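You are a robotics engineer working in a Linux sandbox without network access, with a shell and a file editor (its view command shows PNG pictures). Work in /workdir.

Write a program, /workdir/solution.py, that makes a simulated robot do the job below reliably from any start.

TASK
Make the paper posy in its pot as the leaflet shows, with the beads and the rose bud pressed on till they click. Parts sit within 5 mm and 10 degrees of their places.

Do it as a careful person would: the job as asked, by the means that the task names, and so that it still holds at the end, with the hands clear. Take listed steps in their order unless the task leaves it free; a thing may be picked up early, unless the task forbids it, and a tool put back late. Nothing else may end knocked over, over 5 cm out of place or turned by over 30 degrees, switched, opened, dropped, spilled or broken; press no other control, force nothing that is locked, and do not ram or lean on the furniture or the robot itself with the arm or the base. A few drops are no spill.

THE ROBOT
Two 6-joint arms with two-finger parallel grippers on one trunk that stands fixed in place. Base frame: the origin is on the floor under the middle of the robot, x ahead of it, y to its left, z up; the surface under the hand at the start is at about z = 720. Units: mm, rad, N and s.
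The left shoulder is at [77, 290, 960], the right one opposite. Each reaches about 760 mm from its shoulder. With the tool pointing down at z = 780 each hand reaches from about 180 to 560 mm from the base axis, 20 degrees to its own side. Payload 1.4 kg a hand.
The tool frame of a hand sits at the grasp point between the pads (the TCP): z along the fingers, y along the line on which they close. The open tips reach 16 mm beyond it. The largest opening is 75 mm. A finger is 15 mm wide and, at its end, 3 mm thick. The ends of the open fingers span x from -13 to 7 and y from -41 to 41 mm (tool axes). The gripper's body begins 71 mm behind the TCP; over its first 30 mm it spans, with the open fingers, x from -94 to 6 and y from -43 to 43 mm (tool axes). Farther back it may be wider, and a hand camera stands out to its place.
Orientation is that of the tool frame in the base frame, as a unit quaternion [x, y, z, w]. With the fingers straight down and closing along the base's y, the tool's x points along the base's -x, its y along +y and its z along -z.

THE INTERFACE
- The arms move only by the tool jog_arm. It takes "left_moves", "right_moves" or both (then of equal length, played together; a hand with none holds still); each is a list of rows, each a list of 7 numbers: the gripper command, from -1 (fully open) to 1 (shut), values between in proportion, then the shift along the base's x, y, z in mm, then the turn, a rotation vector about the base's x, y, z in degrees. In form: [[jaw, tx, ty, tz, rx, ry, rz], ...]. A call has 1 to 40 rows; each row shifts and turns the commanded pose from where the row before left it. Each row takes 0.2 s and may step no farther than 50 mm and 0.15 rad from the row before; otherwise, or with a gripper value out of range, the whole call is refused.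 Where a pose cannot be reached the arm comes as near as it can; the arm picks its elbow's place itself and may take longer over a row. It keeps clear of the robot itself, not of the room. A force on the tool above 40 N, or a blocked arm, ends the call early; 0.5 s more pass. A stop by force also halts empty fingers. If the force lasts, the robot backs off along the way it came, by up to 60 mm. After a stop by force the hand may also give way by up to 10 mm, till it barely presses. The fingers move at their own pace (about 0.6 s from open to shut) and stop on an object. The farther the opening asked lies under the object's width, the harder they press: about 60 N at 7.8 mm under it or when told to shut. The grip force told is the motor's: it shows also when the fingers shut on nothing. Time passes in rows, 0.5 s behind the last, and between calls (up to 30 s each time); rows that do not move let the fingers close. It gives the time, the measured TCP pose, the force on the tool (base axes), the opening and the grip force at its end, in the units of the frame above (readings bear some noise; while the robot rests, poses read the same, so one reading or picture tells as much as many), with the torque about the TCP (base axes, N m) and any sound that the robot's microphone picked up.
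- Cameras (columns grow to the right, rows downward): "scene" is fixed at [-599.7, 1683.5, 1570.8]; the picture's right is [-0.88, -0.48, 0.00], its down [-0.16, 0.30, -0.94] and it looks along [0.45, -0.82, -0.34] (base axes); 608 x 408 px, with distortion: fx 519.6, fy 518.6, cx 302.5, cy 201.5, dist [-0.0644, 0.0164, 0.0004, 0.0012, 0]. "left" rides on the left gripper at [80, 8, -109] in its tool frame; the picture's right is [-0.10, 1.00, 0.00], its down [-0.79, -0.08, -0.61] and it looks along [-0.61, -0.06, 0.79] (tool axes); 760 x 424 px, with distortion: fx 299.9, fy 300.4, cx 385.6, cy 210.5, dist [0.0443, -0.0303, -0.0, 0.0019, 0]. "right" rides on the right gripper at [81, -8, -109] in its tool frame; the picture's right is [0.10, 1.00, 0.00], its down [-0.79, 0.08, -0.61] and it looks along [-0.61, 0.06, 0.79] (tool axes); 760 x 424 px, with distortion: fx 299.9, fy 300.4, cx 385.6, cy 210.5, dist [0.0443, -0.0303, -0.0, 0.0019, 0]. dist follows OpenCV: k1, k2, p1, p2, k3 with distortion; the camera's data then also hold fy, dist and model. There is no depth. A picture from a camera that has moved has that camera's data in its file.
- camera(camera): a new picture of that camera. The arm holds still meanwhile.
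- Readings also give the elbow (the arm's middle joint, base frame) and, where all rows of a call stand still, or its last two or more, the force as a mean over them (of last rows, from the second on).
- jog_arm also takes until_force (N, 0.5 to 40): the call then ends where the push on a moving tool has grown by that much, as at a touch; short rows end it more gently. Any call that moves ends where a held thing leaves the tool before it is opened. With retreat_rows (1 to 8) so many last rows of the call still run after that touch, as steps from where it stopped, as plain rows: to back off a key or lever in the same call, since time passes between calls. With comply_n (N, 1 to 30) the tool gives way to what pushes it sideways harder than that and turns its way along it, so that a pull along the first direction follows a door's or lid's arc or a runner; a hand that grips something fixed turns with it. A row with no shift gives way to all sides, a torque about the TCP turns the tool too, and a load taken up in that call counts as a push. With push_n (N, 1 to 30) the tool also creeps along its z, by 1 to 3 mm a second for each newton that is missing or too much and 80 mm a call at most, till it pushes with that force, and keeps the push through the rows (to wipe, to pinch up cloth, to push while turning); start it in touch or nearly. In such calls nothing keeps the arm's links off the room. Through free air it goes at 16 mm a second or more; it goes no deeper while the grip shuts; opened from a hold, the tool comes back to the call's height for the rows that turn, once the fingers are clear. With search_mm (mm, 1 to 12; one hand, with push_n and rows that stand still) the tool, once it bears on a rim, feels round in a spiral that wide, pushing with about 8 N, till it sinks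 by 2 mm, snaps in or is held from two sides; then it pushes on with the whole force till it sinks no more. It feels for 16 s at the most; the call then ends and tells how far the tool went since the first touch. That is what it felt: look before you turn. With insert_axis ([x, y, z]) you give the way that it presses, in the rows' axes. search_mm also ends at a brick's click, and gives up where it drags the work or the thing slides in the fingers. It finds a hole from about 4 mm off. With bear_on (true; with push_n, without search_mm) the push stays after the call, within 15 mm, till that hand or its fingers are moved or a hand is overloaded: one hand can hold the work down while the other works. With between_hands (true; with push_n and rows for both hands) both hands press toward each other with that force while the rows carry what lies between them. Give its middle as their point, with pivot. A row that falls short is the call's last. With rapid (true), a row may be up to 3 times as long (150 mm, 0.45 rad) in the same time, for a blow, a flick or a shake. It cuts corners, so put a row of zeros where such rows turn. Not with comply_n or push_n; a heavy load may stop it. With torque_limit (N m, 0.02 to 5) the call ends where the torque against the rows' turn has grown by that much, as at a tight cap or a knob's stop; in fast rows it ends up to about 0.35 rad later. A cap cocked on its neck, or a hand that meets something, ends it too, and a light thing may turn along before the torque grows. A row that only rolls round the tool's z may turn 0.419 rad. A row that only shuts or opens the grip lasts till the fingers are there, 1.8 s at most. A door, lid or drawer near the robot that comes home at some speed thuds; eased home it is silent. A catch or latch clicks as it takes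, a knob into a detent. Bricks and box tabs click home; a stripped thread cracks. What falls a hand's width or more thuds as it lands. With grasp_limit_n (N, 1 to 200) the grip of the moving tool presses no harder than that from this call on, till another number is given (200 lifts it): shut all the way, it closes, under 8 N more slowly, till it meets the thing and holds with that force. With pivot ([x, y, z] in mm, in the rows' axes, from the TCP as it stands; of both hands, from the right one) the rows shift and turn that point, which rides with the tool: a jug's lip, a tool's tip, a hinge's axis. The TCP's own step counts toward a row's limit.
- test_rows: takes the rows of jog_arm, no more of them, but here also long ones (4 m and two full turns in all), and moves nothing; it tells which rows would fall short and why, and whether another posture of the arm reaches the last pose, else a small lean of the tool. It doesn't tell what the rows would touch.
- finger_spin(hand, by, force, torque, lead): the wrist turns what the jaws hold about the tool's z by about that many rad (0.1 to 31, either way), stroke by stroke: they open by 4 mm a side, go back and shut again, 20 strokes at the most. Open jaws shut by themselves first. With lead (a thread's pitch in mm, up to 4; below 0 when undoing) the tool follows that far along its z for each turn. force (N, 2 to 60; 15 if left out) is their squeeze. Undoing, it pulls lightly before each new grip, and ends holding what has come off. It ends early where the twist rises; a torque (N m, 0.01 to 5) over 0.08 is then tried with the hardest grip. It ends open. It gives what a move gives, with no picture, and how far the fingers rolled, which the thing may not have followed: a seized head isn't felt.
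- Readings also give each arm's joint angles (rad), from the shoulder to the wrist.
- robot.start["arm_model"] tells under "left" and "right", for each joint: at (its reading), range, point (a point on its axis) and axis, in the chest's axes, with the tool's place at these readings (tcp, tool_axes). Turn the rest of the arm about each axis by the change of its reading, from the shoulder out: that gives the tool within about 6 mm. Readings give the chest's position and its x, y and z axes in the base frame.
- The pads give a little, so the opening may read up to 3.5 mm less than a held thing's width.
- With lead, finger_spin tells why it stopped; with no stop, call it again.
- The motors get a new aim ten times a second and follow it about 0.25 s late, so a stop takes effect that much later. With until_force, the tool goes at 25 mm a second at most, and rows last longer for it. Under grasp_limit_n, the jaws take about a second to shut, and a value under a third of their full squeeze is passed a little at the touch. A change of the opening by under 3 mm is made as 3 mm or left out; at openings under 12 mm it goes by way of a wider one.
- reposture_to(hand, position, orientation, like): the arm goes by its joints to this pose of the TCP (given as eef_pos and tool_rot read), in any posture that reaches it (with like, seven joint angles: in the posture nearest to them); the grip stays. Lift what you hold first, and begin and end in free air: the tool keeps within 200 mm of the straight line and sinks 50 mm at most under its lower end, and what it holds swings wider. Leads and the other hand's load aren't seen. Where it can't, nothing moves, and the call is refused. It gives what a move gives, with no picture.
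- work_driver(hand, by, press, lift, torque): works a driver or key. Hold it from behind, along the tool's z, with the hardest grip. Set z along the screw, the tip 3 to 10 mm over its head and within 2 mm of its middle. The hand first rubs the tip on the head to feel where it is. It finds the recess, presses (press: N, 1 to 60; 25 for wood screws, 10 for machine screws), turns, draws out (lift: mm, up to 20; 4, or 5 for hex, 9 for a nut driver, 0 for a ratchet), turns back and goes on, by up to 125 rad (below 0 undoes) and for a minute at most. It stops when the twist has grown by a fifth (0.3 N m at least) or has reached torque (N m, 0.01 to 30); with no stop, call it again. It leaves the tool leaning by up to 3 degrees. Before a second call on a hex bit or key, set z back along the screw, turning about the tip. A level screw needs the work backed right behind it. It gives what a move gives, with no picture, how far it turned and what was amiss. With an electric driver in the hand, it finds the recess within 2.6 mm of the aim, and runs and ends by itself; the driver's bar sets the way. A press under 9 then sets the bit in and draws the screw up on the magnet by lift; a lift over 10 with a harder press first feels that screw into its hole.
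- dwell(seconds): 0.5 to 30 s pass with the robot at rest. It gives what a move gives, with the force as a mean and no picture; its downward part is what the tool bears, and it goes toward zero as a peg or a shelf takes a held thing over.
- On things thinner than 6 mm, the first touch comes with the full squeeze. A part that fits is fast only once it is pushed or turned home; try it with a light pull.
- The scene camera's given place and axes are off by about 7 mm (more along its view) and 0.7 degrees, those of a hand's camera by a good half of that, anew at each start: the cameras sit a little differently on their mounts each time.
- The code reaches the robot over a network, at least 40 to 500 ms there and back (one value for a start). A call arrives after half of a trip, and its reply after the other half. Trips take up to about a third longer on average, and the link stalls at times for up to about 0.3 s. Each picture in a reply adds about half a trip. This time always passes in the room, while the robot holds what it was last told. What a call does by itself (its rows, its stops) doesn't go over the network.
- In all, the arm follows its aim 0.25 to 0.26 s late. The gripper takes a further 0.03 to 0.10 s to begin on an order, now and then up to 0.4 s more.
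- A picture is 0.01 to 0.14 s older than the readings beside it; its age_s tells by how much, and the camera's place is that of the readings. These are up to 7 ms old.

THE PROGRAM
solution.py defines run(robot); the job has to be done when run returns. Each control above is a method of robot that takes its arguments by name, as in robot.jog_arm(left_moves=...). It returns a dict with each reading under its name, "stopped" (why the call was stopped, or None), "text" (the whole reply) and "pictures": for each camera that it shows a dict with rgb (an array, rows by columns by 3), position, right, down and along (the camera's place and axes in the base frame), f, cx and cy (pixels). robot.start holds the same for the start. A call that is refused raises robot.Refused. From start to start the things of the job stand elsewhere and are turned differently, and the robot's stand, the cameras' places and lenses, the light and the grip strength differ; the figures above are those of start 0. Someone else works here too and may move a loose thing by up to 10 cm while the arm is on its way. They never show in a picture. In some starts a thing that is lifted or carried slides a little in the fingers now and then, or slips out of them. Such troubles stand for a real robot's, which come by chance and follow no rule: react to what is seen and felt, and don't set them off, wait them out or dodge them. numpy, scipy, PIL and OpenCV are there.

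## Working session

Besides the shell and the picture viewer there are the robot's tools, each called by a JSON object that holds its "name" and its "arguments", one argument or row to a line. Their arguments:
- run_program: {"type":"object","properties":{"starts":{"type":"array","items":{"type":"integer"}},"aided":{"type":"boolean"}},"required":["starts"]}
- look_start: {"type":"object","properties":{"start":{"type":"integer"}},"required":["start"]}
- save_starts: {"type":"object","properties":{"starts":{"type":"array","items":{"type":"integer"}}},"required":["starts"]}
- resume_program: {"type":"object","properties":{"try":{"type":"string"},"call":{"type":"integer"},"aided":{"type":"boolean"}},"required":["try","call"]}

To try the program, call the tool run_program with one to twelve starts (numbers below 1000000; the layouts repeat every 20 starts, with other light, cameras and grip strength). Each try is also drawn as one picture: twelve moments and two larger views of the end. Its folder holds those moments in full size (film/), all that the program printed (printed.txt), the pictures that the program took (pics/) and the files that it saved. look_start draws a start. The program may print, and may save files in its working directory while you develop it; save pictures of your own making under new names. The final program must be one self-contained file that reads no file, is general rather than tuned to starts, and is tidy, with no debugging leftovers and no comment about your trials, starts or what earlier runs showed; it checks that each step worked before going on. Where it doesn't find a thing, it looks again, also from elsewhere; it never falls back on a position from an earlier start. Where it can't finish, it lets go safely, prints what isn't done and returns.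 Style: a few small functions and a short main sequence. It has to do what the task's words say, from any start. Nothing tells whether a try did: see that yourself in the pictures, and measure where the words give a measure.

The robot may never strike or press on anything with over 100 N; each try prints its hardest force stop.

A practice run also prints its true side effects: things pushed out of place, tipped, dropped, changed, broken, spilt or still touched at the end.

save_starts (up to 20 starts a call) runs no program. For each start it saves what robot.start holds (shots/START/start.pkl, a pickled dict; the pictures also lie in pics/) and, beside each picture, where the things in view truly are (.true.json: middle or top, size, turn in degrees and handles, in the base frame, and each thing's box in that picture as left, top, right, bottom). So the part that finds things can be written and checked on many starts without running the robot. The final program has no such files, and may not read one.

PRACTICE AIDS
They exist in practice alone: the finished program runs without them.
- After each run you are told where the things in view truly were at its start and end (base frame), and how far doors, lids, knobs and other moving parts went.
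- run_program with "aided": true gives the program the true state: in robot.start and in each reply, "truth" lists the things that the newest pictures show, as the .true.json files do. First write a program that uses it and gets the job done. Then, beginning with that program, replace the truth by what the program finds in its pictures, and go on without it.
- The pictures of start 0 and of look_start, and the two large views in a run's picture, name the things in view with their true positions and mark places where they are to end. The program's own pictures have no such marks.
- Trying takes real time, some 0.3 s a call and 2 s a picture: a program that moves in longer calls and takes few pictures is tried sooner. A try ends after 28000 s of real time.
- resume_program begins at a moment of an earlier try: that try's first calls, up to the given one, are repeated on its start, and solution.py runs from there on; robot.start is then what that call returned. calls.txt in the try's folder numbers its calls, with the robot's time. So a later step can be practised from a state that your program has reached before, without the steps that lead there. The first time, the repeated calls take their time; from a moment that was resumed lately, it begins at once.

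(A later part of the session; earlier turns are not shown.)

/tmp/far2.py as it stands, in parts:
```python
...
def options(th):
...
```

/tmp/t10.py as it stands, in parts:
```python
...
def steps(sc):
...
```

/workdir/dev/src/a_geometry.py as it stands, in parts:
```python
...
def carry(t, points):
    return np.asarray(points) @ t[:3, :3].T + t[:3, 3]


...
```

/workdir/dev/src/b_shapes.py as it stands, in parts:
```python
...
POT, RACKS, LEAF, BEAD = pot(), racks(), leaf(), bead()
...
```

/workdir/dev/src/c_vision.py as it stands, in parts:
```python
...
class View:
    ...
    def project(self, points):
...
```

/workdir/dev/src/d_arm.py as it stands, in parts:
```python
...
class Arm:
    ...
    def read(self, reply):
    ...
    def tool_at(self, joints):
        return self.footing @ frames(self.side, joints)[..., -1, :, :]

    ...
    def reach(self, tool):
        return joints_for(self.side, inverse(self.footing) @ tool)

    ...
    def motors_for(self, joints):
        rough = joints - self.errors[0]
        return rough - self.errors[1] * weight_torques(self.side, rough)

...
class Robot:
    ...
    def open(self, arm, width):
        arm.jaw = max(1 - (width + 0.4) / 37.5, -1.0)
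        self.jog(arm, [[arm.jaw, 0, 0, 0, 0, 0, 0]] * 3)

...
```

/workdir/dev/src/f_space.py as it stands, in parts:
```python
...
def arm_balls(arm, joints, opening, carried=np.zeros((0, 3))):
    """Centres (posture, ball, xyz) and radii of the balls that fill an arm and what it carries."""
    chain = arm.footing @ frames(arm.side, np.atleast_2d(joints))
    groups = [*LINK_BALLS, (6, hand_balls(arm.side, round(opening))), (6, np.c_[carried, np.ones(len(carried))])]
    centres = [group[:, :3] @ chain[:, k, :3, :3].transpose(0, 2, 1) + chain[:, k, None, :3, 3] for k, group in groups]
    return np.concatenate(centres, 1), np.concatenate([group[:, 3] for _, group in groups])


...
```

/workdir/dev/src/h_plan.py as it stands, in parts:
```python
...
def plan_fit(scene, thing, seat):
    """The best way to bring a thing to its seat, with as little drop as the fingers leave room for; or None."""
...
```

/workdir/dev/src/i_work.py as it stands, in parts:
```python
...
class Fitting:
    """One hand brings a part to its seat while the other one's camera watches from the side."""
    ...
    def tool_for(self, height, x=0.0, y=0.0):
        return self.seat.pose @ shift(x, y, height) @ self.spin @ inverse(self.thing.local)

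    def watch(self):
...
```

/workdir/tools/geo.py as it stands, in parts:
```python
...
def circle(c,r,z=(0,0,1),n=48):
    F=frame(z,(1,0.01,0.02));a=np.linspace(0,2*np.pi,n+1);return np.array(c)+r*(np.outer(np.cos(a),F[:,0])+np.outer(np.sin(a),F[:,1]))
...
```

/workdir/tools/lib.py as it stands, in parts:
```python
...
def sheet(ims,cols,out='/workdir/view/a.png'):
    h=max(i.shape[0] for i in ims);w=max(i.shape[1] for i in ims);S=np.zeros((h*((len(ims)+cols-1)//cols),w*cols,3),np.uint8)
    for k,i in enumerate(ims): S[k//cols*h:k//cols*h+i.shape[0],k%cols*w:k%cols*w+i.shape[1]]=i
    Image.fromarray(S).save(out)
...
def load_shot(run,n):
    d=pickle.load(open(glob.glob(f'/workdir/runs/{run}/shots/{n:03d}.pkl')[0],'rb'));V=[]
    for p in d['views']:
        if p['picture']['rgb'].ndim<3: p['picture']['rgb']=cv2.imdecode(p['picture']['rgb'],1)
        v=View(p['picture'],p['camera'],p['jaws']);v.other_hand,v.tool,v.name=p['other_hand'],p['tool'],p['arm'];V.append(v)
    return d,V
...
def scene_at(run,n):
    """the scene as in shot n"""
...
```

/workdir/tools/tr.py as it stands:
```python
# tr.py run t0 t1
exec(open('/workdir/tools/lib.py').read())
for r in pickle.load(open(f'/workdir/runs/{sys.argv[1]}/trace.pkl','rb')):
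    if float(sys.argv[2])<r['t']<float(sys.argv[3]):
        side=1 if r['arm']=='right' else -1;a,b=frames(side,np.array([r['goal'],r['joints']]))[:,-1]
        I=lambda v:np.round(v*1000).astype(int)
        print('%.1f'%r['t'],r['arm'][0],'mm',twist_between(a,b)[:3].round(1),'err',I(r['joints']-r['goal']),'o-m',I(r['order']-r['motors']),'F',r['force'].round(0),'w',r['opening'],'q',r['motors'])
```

View /workdir/view/a.png

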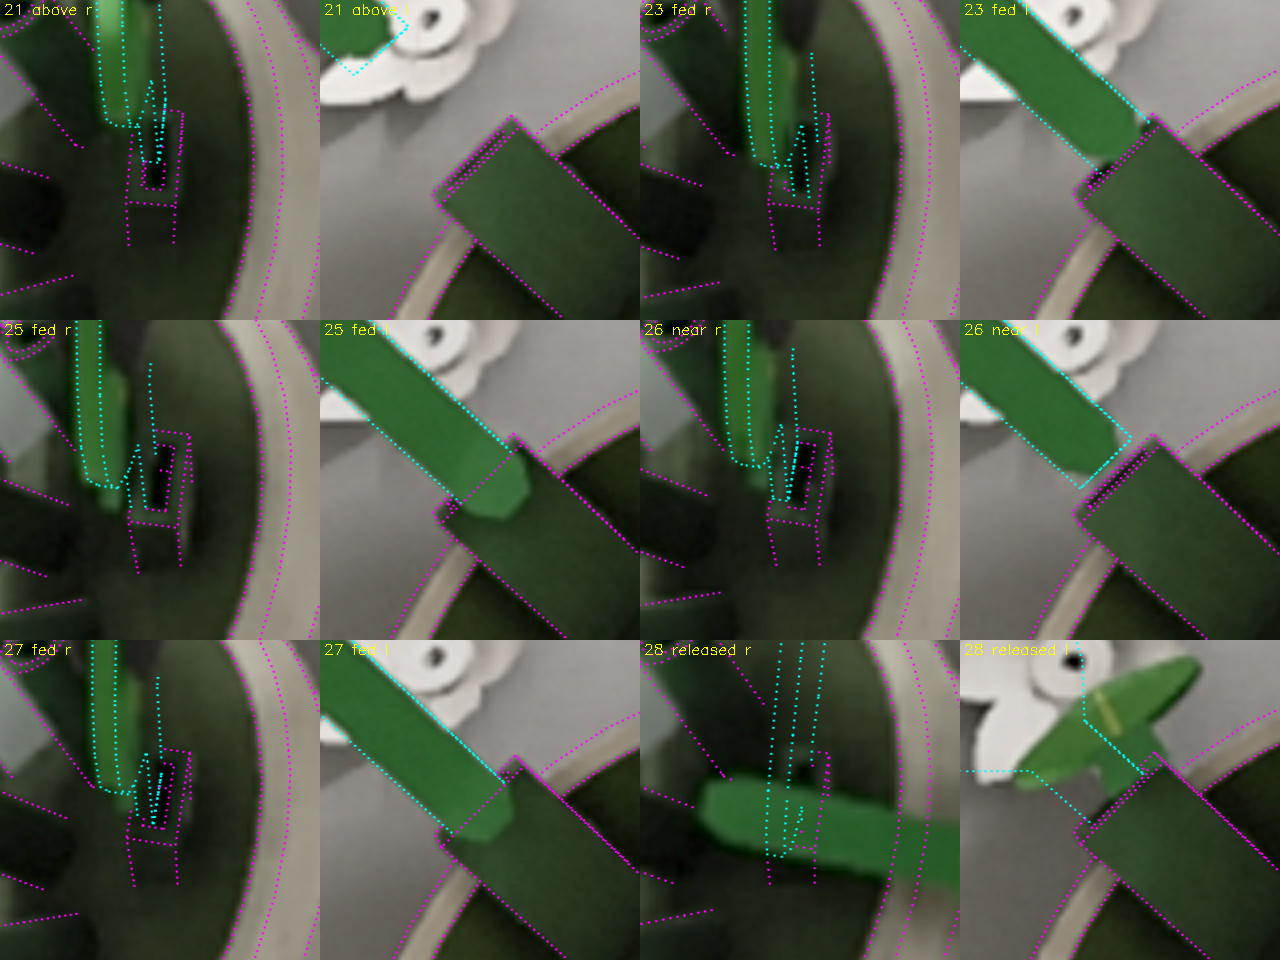

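```bash
cd /workdir; grep -l "held thing left" runs/*/log.txt; cat > tools/fits.py <<'E'
# fits.py runs... : one line for each fit
import sys,glob,re
for pat in sys.argv[1:]:
  for f in sorted(glob.glob(f'/workdir/runs/{pat}*/log.txt')):
    for blk in open(f).read().split('===== ')[1:]:
        if not blk.startswith('fit'): continue
        h=blk.split('\n')[0].split();ih=re.findall(r'in hand \[(.*?)\]',blk);fed=re.findall(r' fed \[.*?\] \[(.*?)\]',blk);rel=re.findall(r'released \[(.*?)\] \[(.*?)\] lean (\S+)',blk)
        F=lambda s:' '.join('%4.1f'%float(x) for x in s.split())
        print(f[14:26].strip('/lo'),' '.join(h[1:-7 if len(h)>7 else 2])[:10].ljust(10),h[-6][0],'t%3.0f'%float(h[-3]),'n',len(fed),'rub',blk.count('rubbed'),'|',F(ih[-1]) if ih else '','| fed',F(fed[-1]) if fed else '','| rel',(rel[-1][0].split()[-1],F(rel[-1][1]),rel[-1][2]) if rel else '')
E
python3 - <<'E'
import re
s=open('/workdir/tools/fits.py').read().replace("' '.join(h[1:-7 if len(h)>7 else 2])[:10]","' '.join(h[1:-6])[:10]")
open('/workdir/tools/fits.py','w').write(s)
E
python3 tools/fits.py 019 020 | grep "leaf\|stem" | cut -c1-140 | sed "s/_start//; s/[(')]//g"
```

```text
runs/017_start1/log.txt
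0190 leaf       r t  0 n 1 rub 0 | -0.7 -0.0  1.4  0.3 -0.2  0.8 | fed  0.2 -0.3 -5.0 | rel 0.49, -0.4  0.3 -22.6, 3.18
0190 leaf       r t  0 n 1 rub 1 | -0.6  0.1  0.1  0.1 -0.2  0.7 | fed  0.4 -0.3 -7.0 | rel 0.54, -0.5  0.5 -22.3, 3.87
0190 leaf       r t  0 n 1 rub 1 | -0.8 -0.6  1.1  0.5 -0.6  1.6 | fed -0.9 -1.2 -7.4 | rel 0.41, -0.7  0.5 -22.3, 3.89
0190 stem       l t  0 n 1 rub 0 |  1.4  0.1 -0.2  0.2  0.3 -0.0 | fed  0.9 -0.1 -3.7 | rel 0.58,  0.1 -0.0 -22.0, 1.84
0190 stem       l t 12 n 1 rub 0 |  1.3  1.6 -0.3 -0.9  1.0 -0.4 | fed  1.0  0.8 -6.7 | rel 0.51, -0.2  0.4 -22.0, 2.2
0190 stem       r t 28 n 1 rub 0 |  1.5  0.1 -1.1  0.3  1.4  0.6 | fed  0.1 -0.4 -7.0 | rel 0.61, -0.1 -0.1 -22.1, 1.82
01911 leaf       r t  0 n 1 rub 0 |  1.1  0.3  1.1 -0.1  0.7 -0.3 | fed -0.1  0.5 -5.0 | rel 0.79,  1.2 -0.0 -22.7, 1.82
01911 leaf       r t  0 n 1 rub 0 | -0.3  0.0  0.1  0.1  0.1  0.2 | fed -0.3 -0.3 -5.7 | rel 0.53, -0.2  0.6 -22.3, 3.24
01911 leaf       r t  0 n 1 rub 1 |  0.2  0.1  0.0  0.1  0.2  0.7 | fed -0.2  0.3 -9.2 | rel 0.49, -0.4  0.6 -22.0, 3.39
01911 stem       l t  0 n 1 rub 0 |  1.5  0.6 -1.1 -0.1  0.7  0.6 | fed  0.5 -0.3 -4.4 | rel 0.69, -0.1 -0.0 -22.1, 2.04
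01911 stem       l t 20 n 0 rub 0 |  | fed  | rel 
01911 stem       l t 19 n 0 rub 0 |  | fed  | rel 
01911 stem       l t 19 n 0 rub 0 |  | fed  | rel 
01911 stem       l t 19 n 0 rub 0 |  | fed  | rel 
01911 stem       l t 19 n 0 rub 0 |  | fed  | rel 
01911 stem       l t 19 n 0 rub 0 |  | fed  | rel 
01911 stem       l t 19 n 0 rub 0 |  | fed  | rel 
01911 stem       l t 19 n 0 rub 0 |  | fed  | rel 
01911 stem       l t 19 n 0 rub 0 |  | fed  | rel 
01912 leaf       r t  0 n 1 rub 0 |  0.3  0.5  1.1 -0.0  0.3 -0.6 | fed -0.2 -0.3 -4.6 | rel 0.77,  0.5 -0.1 -22.5, 2.56
01912 leaf       r t  0 n 2 rub 2 | -0.5  0.4  0.8 -0.1 -0.1  0.7 | fed -0.5 -0.2 -3.6 | rel 0.58, -0.6  0.5 -22.1, 3.4
01912 leaf       r t  0 n 1 rub 1 | -0.1  0.2  0.6  0.1 -0.2  0.6 | fed -0.2 -1.1 -4.8 | rel 0.48, -0.7  0.3 -22.0, 3.38
01912 stem       l t  0 n 3 rub 4 |  2.3 -0.2  0.2  0.1  1.5  5.1 | fed  0.9 -0.0 -6.6 | rel 0.58,  0.3  0.0 -22.1, 1.96
01912 stem       l t 20 n 0 rub 0 |  | fed  | rel 
01912 stem       l t 19 n 0 rub 0 |  | fed  | rel 
01912 stem       l t 19 n 0 rub 0 |  | fed  | rel 
01912 stem       l t 19 n 0 rub 0 |  | fed  | rel 
01912 stem       l t 19 n 0 rub 0 |  | fed  | rel 
01912 stem       l t 19 n 0 rub 0 |  | fed  | rel 
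01912 stem       l t 19 n 0 rub 0 |  | fed  | rel 
01912 stem       l t 19 n 0 rub 0 |  | fed  | rel 
01912 stem       l t 19 n 0 rub 0 |  | fed  | rel 
02014 leaf       r t  0 n 1 rub 0 | -0.3 -0.3  1.3  0.4 -0.3  1.5 | fed  0.4  1.4 -3.7 | rel 0.63, -0.3  0.7 -22.7, 3.97
02014 leaf       r t  0 n 1 rub 0 |  0.5  0.3  0.6  0.0  0.2 -0.0 | fed -0.1  0.2 -3.4 | rel 0.54,  0.1  0.7 -22.4, 2.98
02014 leaf       r t  0 n 1 rub 0 |  1.1  0.5  0.4 -0.0  0.7  0.1 | fed  0.7  0.6 -3.9 | rel 0.55, -0.0  0.3 -22.2, 3.07
02014 stem       l t 20 n 1 rub 0 |  1.3  0.1 -0.6  0.4  0.9  0.9 | fed  0.2 -0.1 -5.4 | rel 0.65, -0.1  0.3 -21.7, 1.98
02014 stem       l t 20 n 1 rub 0 |  1.4  0.3 -0.6  0.9  0.6  2.6 | fed  0.1 -0.0 -3.6 | rel 0.66,  0.1 -0.1 -21.9, 2.12
02014 stem       r t 35 n 1 rub 0 |  1.2  0.1 -1.0  0.4  1.3  0.6 | fed  0.2 -0.1 -5.8 | rel 0.71, -0.0  0.0 -22.1, 1.59
02014 stem       r t 28 n 1 rub 0 |  1.5  0.2 -1.8  1.2  0.6  2.4 | fed  0.1 -0.1 -4.2 | rel 0.61,  0.0  0.0 -22.2, 0.11
02015 leaf       r t  0 n 1 rub 0 |  0.2  0.1 -0.1  0.1  0.2  1.2 | fed  0.1 -0.6 -5.0 | rel 0.2, -0.0 -0.1 -21.9, 1.38
02015 leaf       r t  0 n 1 rub 0 |  0.6  0.2 -0.8  0.1 -0.2  0.0 | fed  0.7 -0.5 -6.7 | rel 0.65,  0.8  0.0 -22.6, 2.61
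02015 leaf       r t  0 n 1 rub 0 |  2.2  0.6 -0.6 -0.1  0.8 -0.5 | fed -0.2 -0.5 -4.8 | rel 0.71,  0.2 -0.3 -22.1, 2.87
02015 stem       l t  0 n 1 rub 0 |  1.3  0.4 -0.5 -0.2  0.8 -0.3 | fed  0.1 -0.1 -6.2 | rel 0.62, -0.2  0.0 -22.1, 2.38
02015 stem       l t 20 n 0 rub 0 |  | fed  | rel 
02015 stem       l t 19 n 1 rub 0 |  1.3  0.1 -1.5 -1.3  0.4 -3.9 | fed  0.2 -0.4 -5.0 | rel 0.59, -0.2 -0.3 -21.4, 1.71
02015 stem       r t 35 n 1 rub 0 |  1.6 -0.1 -2.1  0.5  0.9  0.3 | fed  0.2 -0.1 -6.6 | rel 0.6, -0.3 -0.2 -22.1, 2.26
02015 stem       l t 20 n 0 rub 0 |  | fed  | rel 
02015 stem       l t 19 n 0 rub 0 |  | fed  | rel 
02015 stem       l t 19 n 0 rub 0 |  | fed  | rel 
02015 stem       l t 19 n 1 rub 1 |  1.0  0.2 -0.7  0.2  0.9  0.9 | fed  0.1  0.3 -13.3 | rel 0.51, -0.2  0.4 -22.0, 1.2
02017 leaf       r t  0 n 8 rub 16 |  2.5 -0.2 -2.4  0.3  1.3 -0.5 | fed  2.0 -6.2  0.5 | rel 
02017 leaf       r t  1 n 2 rub 3 | -0.3  0.3 -0.3 -0.1 -0.7  0.2 | fed -0.4  1.2 -11.0 | rel 0.61, -0.7 -0.3 -21.3, 3.53
02017 leaf       r t  0 n 1 rub 0 |  0.2  0.0  1.4  0.2  0.2  0.9 | fed  0.3 -0.1 -6.0 | rel 0.49, -0.1  0.7 -22.2, 3.52
02017 leaf       r t 10 n 1 rub 1 |  0.2  0.0  0.7  0.4  0.2  0.8 | fed  0.5  0.4 -7.1 | rel 0.52, -0.2  0.6 -22.4, 3.22
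02017 stem       l t 20 n 1 rub 0 |  1.8  0.4 -2.2  0.2  0.4  0.8 | fed  0.4 -0.1 -4.5 | rel 0.67, -0.3 -0.0 -21.6, 1.82
02017 stem       l t 20 n 1 rub 0 |  1.6  0.4 -1.0  0.2  1.0  1.4 | fed  0.3 -0.1 -5.1 | rel 0.65, -0.3  0.1 -21.9, 2.07
02017 stem       r t 42 n 0 rub 0 |  | fed  | rel 
02017 stem       r t 42 n 1 rub 0 |  1.8 -0.8 -0.7  1.6  0.7  0.5 | fed  0.4 -0.4 -3.8 | rel 0.7, -0.0 -0.1 -21.9, 1.91
02017 stem       l t 28 n 1 rub 0 |  1.0  0.1 -0.8  0.4  0.9  0.8 | fed -0.1 -0.3 -3.8 | rel 0.56, -0.3  0.1 -21.6, 0.16
02018 leaf       r t  0 n 1 rub 0 | -0.2 -0.2  0.2  0.3  0.3  1.1 | fed  0.9  0.7 -6.2 | rel 0.46, -0.0  0.7 -22.7, 3.31
02018 leaf       r t  0 n 1 rub 0 | -0.3  0.1 -0.6  0.1 -0.2  0.7 | fed -0.2 -0.5 -5.8 | rel 0.56, -0.2  0.6 -22.0, 3.48
02018 leaf       r t  0 n 1 rub 0 |  1.0  0.2 -0.4 -0.0 -0.2  0.6 | fed  0.3  0.3 -5.8 | rel 0.56, -0.6  0.3 -21.8, 3.69
02018 stem       l t 20 n 1 rub 0 |  1.8  0.3 -1.2 -0.0  1.2  0.4 | fed  0.5  0.2 -3.3 | rel 0.66, -0.2  0.3 -21.8, 2.18
02018 stem       l t 20 n 1 rub 1 |  1.3  0.6 -0.7  0.2  1.0  1.7 | fed -0.1  0.1 -9.2 | rel 0.67, -0.2 -0.1 -22.1, 2.05
02018 stem       r t 35 n 1 rub 0 |  1.8 -0.0 -2.0 -0.1  1.4 -0.3 | fed  0.0  0.2 -5.7 | rel 0.68, -0.1 -0.1 -22.2, 1.97
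02018 stem       r t 28 n 1 rub 0 |  1.8 -0.1 -1.7  0.2  0.9  0.3 | fed  0.3 -0.4 -4.1 | rel 0.58,  0.2 -0.4 -22.1, 0.16
02019 leaf       r t 12 n 3 rub 4 |  1.0 -2.6  0.0  0.6 -0.1  4.3 | fed -1.3  0.7 -3.9 | rel 0.02, -0.0  0.1 -23.1, 0.65
```

```bash
cd /workdir && export OMP_NUM_THREADS=1 OPENBLAS_NUM_THREADS=1 && grep -m1 "===== fit leaf" -A32 runs/020_start17/log.txt | cut -c1-200; grep -n "can't reach that far" -B6 runs/020_start17/log.txt | cut -c1-200;  grep "the pot isn't where" -B3 -A3 runs/020_start17/log.txt runs/020_start18/log.txt | cut -c18-170 | head -44; grep "held thing left" -B6 -A3 runs/017_start1/log.txt | cut -c1-200
```

```text
[10] 199 ===== fit leaf right 18.56 tilt 0.0 drop 1.0
 217 seen leaf 0.58 [-0.58 -0.95 -0.1   0.16 -0.45 -0.01]
[11] 219 close leaf 0.6 [-0.21  0.13 -0.04  0.02 -0.21  0.07]
[12] 224 gripped 0.51 1.3 [ 0.07 -0.13  1.4 ]
 227 lifted 1.3
 249 watch pot 0.43 [ 0.26 -0.57 -1.43  0.    0.    0.06]
[13] 249 above [0.46 0.5 ] [-1.63  1.64 23.2 ] lean 1.14 pot [ 392.88 -113.47  719.14] side [ 1.96  0.46 -0.23] in hand [ 1.81  0.02 -2.58  0.2   0.9  -0.2 ]
[14] 253 near [0.45 0.45] [-1.63  7.76  1.68] lean 4.56 pot [ 392.77 -112.73  719.42] side [ 1.84 -0.02 -0.45] in hand [ 8.18 -1.27 -2.27  1.09  5.33 -0.21]
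[15] 262   hover 0.29
 263   advanced [-0.53  0.93 -0.43] [-1.4  3.2  1.7]
 267   rubbed [-0.33  1.04 -0.43] [-0.2  0.4  1.3]
 269   advanced [-0.52  0.91 -0.49] [-1.6  1.4  2. ]
 273   rubbed [ 0.31  1.   -0.49] [-0.5  1.6  2.8]
 274   advanced [-0.52  0.96 -0.36] [-1.1  2.1  2. ]
 274 fed [0.43 0.46] [ 1.48 -4.34  0.24] lean 3.72 pot [ 393.18 -113.22  720.02] side [ 1.72  0.33 -0.87] in hand [ 3.07 -0.15 -2.38  0.27  1.79 -0.59]
[16] 281 near [0.45 0.47] [-1.16  1.53  2.97] lean 0.47 pot [ 393.21 -112.61  719.76] side [ 1.7  -0.14 -0.87] in hand [ 4.04 -0.51 -2.55  0.55  2.14 -0.36]
[17] 283   hover 0.4
 284   advanced [-0.34  0.57  0.02] [-1.2  4.   3.1]
 288   rubbed [ 0.    0.72 -0.02] [-0.8  1.   2.1]
 289   advanced [-0.13  0.47 -0.12] [-2.1  1.4  2.1]
 293   rubbed [0.28 0.77 0.1 ] [-0.8 -0.6  2.1]
 295   advanced [-0.26  0.74 -0.17] [-2.2  2.5  2.5]
 295 fed [0.44 0.44] [-0.14 -0.45  0.86] lean 0.28 pot [ 393.3  -113.47  719.15] side [ 1.96  0.46 -0.31] in hand [ 3.57 -0.35 -2.76  0.43  1.83 -0.59]
[18] 301 near [0.44 0.45] [-0.8   6.48  1.01] lean 3.19 pot [ 393.06 -112.31  719.63] side [ 2.08 -0.41 -0.79] in hand [ 8.41 -1.36 -2.62  1.07  4.74 -0.3 ]
[19] 306   hover 0.39
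 308   advanced [ 0.32  0.53 -0.34] [-1.4  3.   1.9]
 312   rubbed [ 0.64  0.53 -0.19] [-0.6  3.3  1.9]
 313   advanced [ 0.15  0.52 -0.46] [-3.   3.4  1.5]
 317   rubbed [ 0.17  0.7  -0.55] [-1.5  1.3  1.3]
 318   advanced [ 0.16  0.41 -0.52] [-1.5  2.8  2.7]
 318 fed [0.43 0.46] [ 2.05 -5.24  0.95] lean 2.85 pot [ 393.58 -113.34  719.72] side [ 1.63  0.42 -0.96] in hand [ 3.15 -0.26 -3.02  0.33  2.08 -0.59]
[20] 322 near [0.44 0.45] [-1.5   2.19  2.49] lean 1.54 pot [ 393.14 -112.88  719.54] side [ 1.98  0.27 -0.73] in hand [ 5.68 -0.88 -2.79  0.83  3.68 -0.39]
[21] 324   hover 0.21
207- 810 released [0.46 0.65] [ -0.28   0.13 -21.95] lean 2.07 pot [ 395.52 -113.65  720.1 ] side [-1.59 -1.25  0.21] in hand 
208-[72] 812 ##### checkpoint call 471 real 812 cpu 85
209- 812 ===== fit stem right 9.33 tilt 42.0 drop 1.0
210- 830 seen stem 0.59 [ 1.06  0.86  0.41 -0.18  0.05 -0.01]
211-[73] 838 close stem 0.63 [-0.03  0.4   0.16  0.08  0.12 -0.  ]
212-[74] 843 gripped 0.88 2.6 [0.67 1.74 3.47]
213: 843 TROUBLE the right arm can't reach that far
log.txt-1612 lifted 33.0
log.txt-1612 lifted middle cup 0.56 [ 0.14 -0.41  0.03  0.15 -0.65  0.68]
log.txt-[154]1627 watch pot 0.2 [ 4.34 -8.48 -0.33 -0.01 -0.   -5.72]
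log.txt:[155]1627 TROUBLE the pot isn't where it should be
log.txt-1653 pot [ 395. -116.] 0.42
log.txt-[156]1653 ===== fit middle cup left 13.59 tilt 35.33 drop 4.0
log.txt-1671 watch pot 0.09 [ 5.7  -6.3  -0.02 -0.   -0.   -0.43]
log.txt:[157]1671 TROUBLE the pot isn't where it should be
log.txt-1698 pot [494. -64.] 0.03
log.txt-1704 pot [494. -64.] 0.03
log.txt-1709 pot [494. -64.] 0.03

log.txt-1788 pot [ 395. -115.] 0.42
log.txt-[158]1788 ===== fit middle cup left 13.56 tilt 35.33 drop 4.0
log.txt-1806 watch pot 0.1 [ 6.67 -0.59  0.09  0.    0.    0.56]
log.txt:[159]1806 TROUBLE the pot isn't where it should be
log.txt-1833 pot [494. -64.] 0.03
log.txt-1839 pot [494. -64.] 0.03
log.txt-1844 pot [494. -64.] 0.03

log.txt-1922 pot [ 395. -115.] 0.45
log.txt-[160]1922 ===== fit middle cup left 13.59 tilt 35.33 drop 4.0
log.txt-1940 watch pot 0.0 [ 0.  0. -0. -0. -0. -0.]
log.txt:[161]1940 TROUBLE the pot isn't where it should be
log.txt-1967 pot [475. -78.] 0.04
log.txt-1973 pot [472. -78.] 0.03
log.txt-1980 pot [ 395. -115.] 0.37

log.txt-1452 lifted 49.3
log.txt-1452 lifted calyx 0.5 [ 1.2   0.52 -0.87  0.47 -0.97  0.02]
log.txt-[126]1468 watch pot 0.0 [ 0.  0.  0. -0.  0. -0.]
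log.txt:[127]1468 TROUBLE the pot isn't where it should be
log.txt-1500 pot [461.  43.] 0.06
log.txt-1510 pot [450. -21.] 0.05
log.txt-1518 pot [362. -34.] 0.09
 870 lifted star flower 0.26 [ 1.28  5.92  7.09 10.61 -4.64 -3.87]
[92] 881 watch pot 0.41 [ 1.43  2.32 -0.56  0.02  0.    0.82]
[93] 889 above [0.48 0.42 0.18] [ 4.73 -0.44 21.17] lean 7.39 pot [372.2  -72.13] in hand [-0.81  1.87 -0.82 -3.87  0.41  6.3 ]
[94] 898 near [0.46 0.38 0.16] [ 0.48 -7.42  0.11] lean 3.33 pot [371.74 -71.53] in hand [-1.13  2.33  5.19 -4.    2.53  4.14]
[95] 906   hover 0.67
 907   advanced [-0.65 -0.46 -1.04] [-1.2  0.6  2.3]
 910   HEARD stopped in row 4 (right hand): the held thing left the tool; the commanded pose is now the measured one ['heard: thud', 'stopped in row 4 (right hand): the held thing left the tool; the c
 910 TROUBLE the right arm was stopped: stopped in row 4 (right hand): the held thing left the tool; the commanded pose is now the measured one
 939 star flower [418.   4.] 0.39
[96] 939 ===== fit star flower right 10.19 tilt 25.0 drop 1.5
 949 seen star flower 0.44 [-2.24 -2.85  0.08 -0.   -0.   -0.06]
```

```bash
cd /workdir && export OMP_NUM_THREADS=1 OPENBLAS_NUM_THREADS=1 && python3 tools/show.py 020_start17 14,15,16,17 70 320 1 4 && cp view/a.png view/b.png && python3 - <<'E'
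exec(open('/workdir/tools/lib.py').read())
ims=[]
for run,n in (('020_start17',155),('020_start17',157),('020_start17',161),('020_start18',127)):
    d,V=load_shot(run,n);v=V[0];im=np.uint8(v.raw).copy()
    for p in v.project(carry(d['poses'][7],POT.corners)): cv2.circle(im,tuple(np.int32(p)),1,(0,255,255),-1)
    ims.append(cv2.resize(im[::-1,::-1],None,fx=.8,fy=.8))
sheet(ims,2)
E
```

```text
(no output)
```

View /workdir/view/b.png

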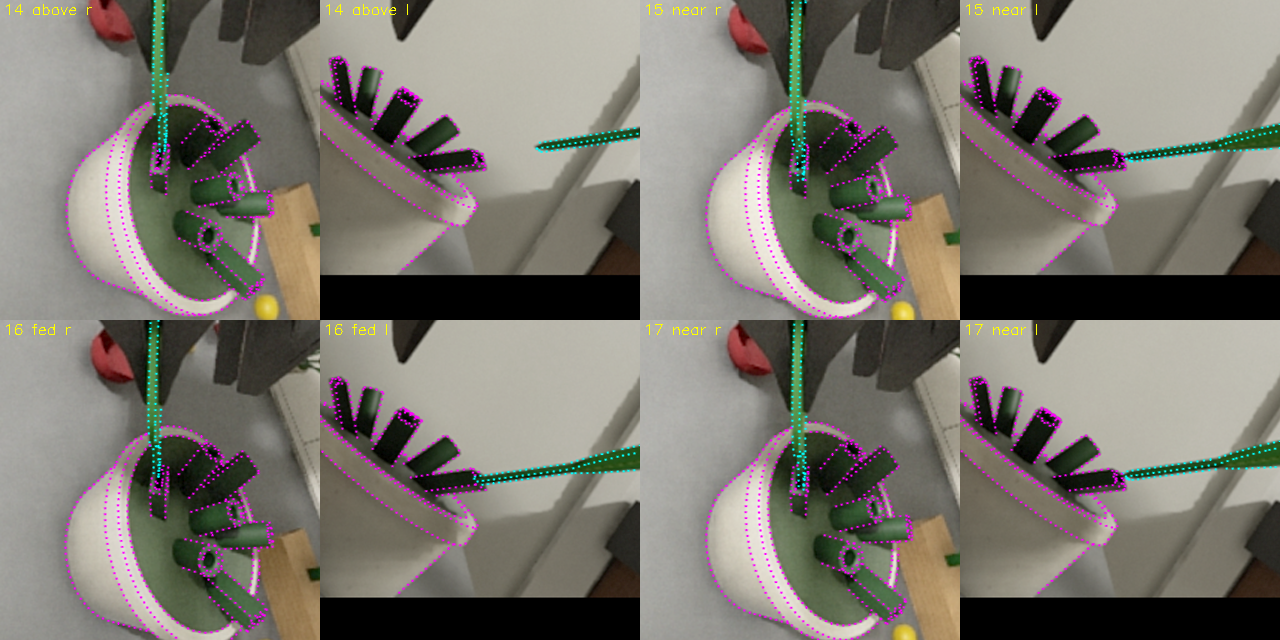

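View /workdir/view/a.png

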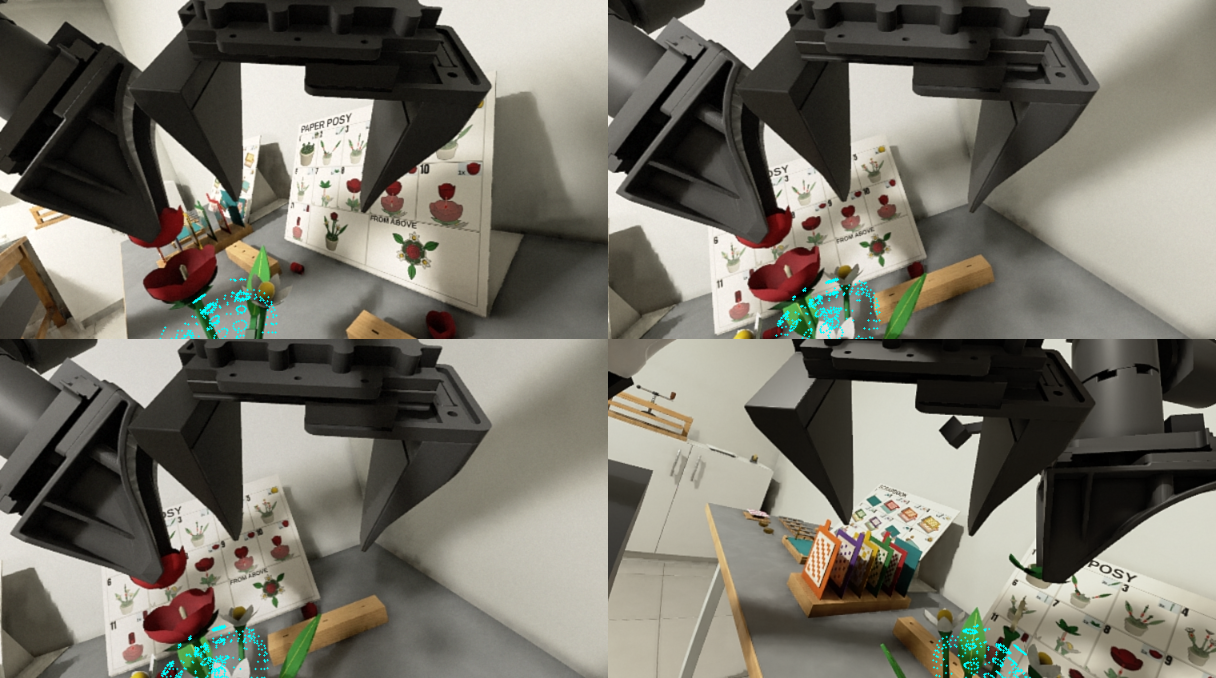

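```bash
cd /workdir && export OMP_NUM_THREADS=1 OPENBLAS_NUM_THREADS=1
grep "^\(\[[0-9]*\]\)\? *1018 " -B7 -A4 runs/020_start18/log.txt | cut -c1-150; python3 tools/tr.py 020_start18 995 1035 | cut -c1-150; grep "668 TROUBLE" -B7 -A3 runs/020_start15/log.txt | cut -c1-150; cat > /tmp/a4.py <<'E'
exec(open('/workdir/tools/lib.py').read())
sc,V=scene_at('020_start15',116);L,R=sc.robot.left,sc.robot.right;th=L.held;seat=sc.steps[4][1][0]
plan=plan_fit(sc,th,seat);f=Fitting(sc,L,seat,plan.goal);L.motors=L.motors_for(L.reach(f.tool_for(42)));R.opening=75
def move_to_view(scene,arm,options):
    for j in options[:12:2]:
        c,r=arm_balls(arm,j,75);c=c[0];k=np.argmin(c[:,0]-r+1000*(c[:,2]>1000)+1000*(np.arange(len(r))<6))
        print(j,arm.tool_at(j)[:3,3],'nearest trunk',c[k],r[k])
def confirm(*a):pass
sc.robot.open=lambda *a:0;sc.robot.look=lambda *a:0
f.watch()
E
python3 /tmp/a4.py; python3 tools/tr.py 020_start15 1426 1445 | cut -c1-150
```

```text
[83] 969 ##### checkpoint call 460 real 875 cpu 101
 969 ===== fit star flower right 16.6 tilt 28.0 drop 1.5
 982 seen star flower 0.69 [-0.79 -0.45 -0.83  0.    0.    0.07]
[84] 988 close star flower 0.57 [0.64 0.35 0.16 0.01 0.   0.31]
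[85] 996 gripped 1.04 37.4 [-0.49 -0.41  0.63]
1001 lifted 37.4
1001 lifted star flower 0.49 [ 1.45  0.02  0.69 -0.09 -0.53 -0.14]
[86]1018   HEARD None ["left hand out of reach, approached as far as the arm can: row 12 (row 12: the arm can't take that pose from this posture; shor
1018 TROUBLE the left arm was stopped: out of reach
1022 ===== fit star flower right 18.72 tilt 27.47 drop 1.5
1034 watch pot 0.46 [ 0.55  0.63 -0.05  0.    0.    0.  ]
[87]1034 above [0.49 0.59 0.43] [-1.97 -2.03 21.22] lean 0.62 pot [385.94 -43.68 716.81] side [0.48 1.28 0.23] in hand [-0.36  0.04  0.02 -0.02  0.08 
[88]1041 near [0.47 0.56 0.44] [-0.79 -1.14  2.52] lean 0.06 pot [385.39 -43.39 717.44] side [1.65 1.04 0.17] in hand [-0.03  0.03 -0.47  0.19 -0.03  
999.8 r mm [-1.4  0.2 -4.6] err [ 0  8  0  0  1 -4] o-m [  6 -31  37 -19   9   2] F [-0.  0. -1.] w 37.4 q [-0.25  1.14  0.88  0.61  1.48 -0.17]
1001.0 r mm [1.2 0.  0.6] err [ 0  1 -4 -1  0  2] o-m [  4 -29  42 -18   4   3] F [ 5. -1.  0.] w 37.4 q [-0.25  1.13  0.88  0.61  1.48 -0.17]
1012.5 r mm [ 3.5 -0.2  3.4] err [ -9  -1 -13   4  -7  -4] o-m [11  5  9 -5 11  1] F [ 1. -2. -0.] w 37.4 q [ 0.9   0.77  1.03  1.12  1.77 -0.23]
1024.1 r mm [ 2.3 -1.2  1.2] err [-7  2 -9  6 -6 -4] o-m [ 10  -7  14 -10  10   8] F [0. 0. 0.] w 37.4 q [ 0.91  0.78  1.03  1.12  1.77 -0.23]
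1034.5 l mm [-0.7 -0.1 -0.3] err [ 0 -4 -4 17 -1 -5] o-m [  2   8   0 -20   4   8] F [-2. -0.  1.] w 75.0 q [-0.1  -0.07  2.87 -0.6   0.81  0.16]
[49] 638 ##### checkpoint call 285 real 563 cpu 66
 638 ===== fit stem left 17.16 tilt 20.0 drop 1.0
 655 seen stem 0.78 [-0.42  0.89 -0.03  0.06 -0.07  0.  ]
[50] 659 close stem 0.77 [ 0.13 -0.05  0.08  0.06  0.02  0.  ]
[51] 666 gripped 0.41 2.5 [ 1.06 -0.35 -0.01]
 668 lifted 2.5
 668 lifted stem 0.74 [ 1.73  0.03 -0.14 -0.02 -1.02 -0.02]
[52] 668 TROUBLE there is no clear way for the left arm
 673 ===== fit stem left 18.72 tilt 18.98 drop 1.0
 692 watch pot 0.44 [-0.38  0.52 -0.72  0.   -0.    0.11]
[53] 692 above [0.47 0.72] [-0.81 -0.72 24.46] lean 1.07 pot [384.29 -91.54 715.85] side [-0.38 -0.63 -0.07] in hand [ 1.37  0.08 -0.78 -0.51  1.04 -1
[ 0.83 -0.33  2.85 -0.13  1.53 -0.58] [ 249.45 -115.89  843.63] nearest trunk [ 175.49 -173.51  997.81] 35.0
[ 0.5  -0.38  2.85  0.04  1.14 -1.04] [ 259.86 -150.19  843.63] nearest trunk [ 203.33 -225.    997.81] 35.0
[-0.21  0.9   1.79  0.82  0.68  0.07] [ 365.51 -232.4   783.05] nearest trunk [ 288.65 -317.63  877.3 ] 22.0
[-0.23  0.44  2.53 -0.16  0.75  0.44] [ 336.61 -226.33  791.92] nearest trunk [ 211.03 -271.85  856.8 ] 22.0
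[-0.21  0.62  2.12  0.34  0.7   0.08] [ 372.64 -234.31  791.92] nearest trunk [ 263.11 -310.78  856.8 ] 22.0
[ 0.06 -0.03  2.46  0.18  1.28  0.31] [ 354.04 -221.49  857.88] nearest trunk [ 221.2  -253.41  916.08] 22.0
1430.7 l mm [ 0.1 -1.1  0.7] err [  2  33 -66  41   1   1] o-m [ -6 -38  71 -44  -4  -4] F [ 2. -2.  1.] w 2.8 q [ 0.87  0.95  0.54  1.31  1.53 -0.07]
1444.3 r mm [1.5 0.9 0.6] err [ 1  8 -8  1  5  5] o-m [-3 -3 12 -4 -8 -8] F [-0.  0.  0.] w 74.7 q [ 0.83 -0.32  2.84 -0.14  1.53 -0.6 ]
```

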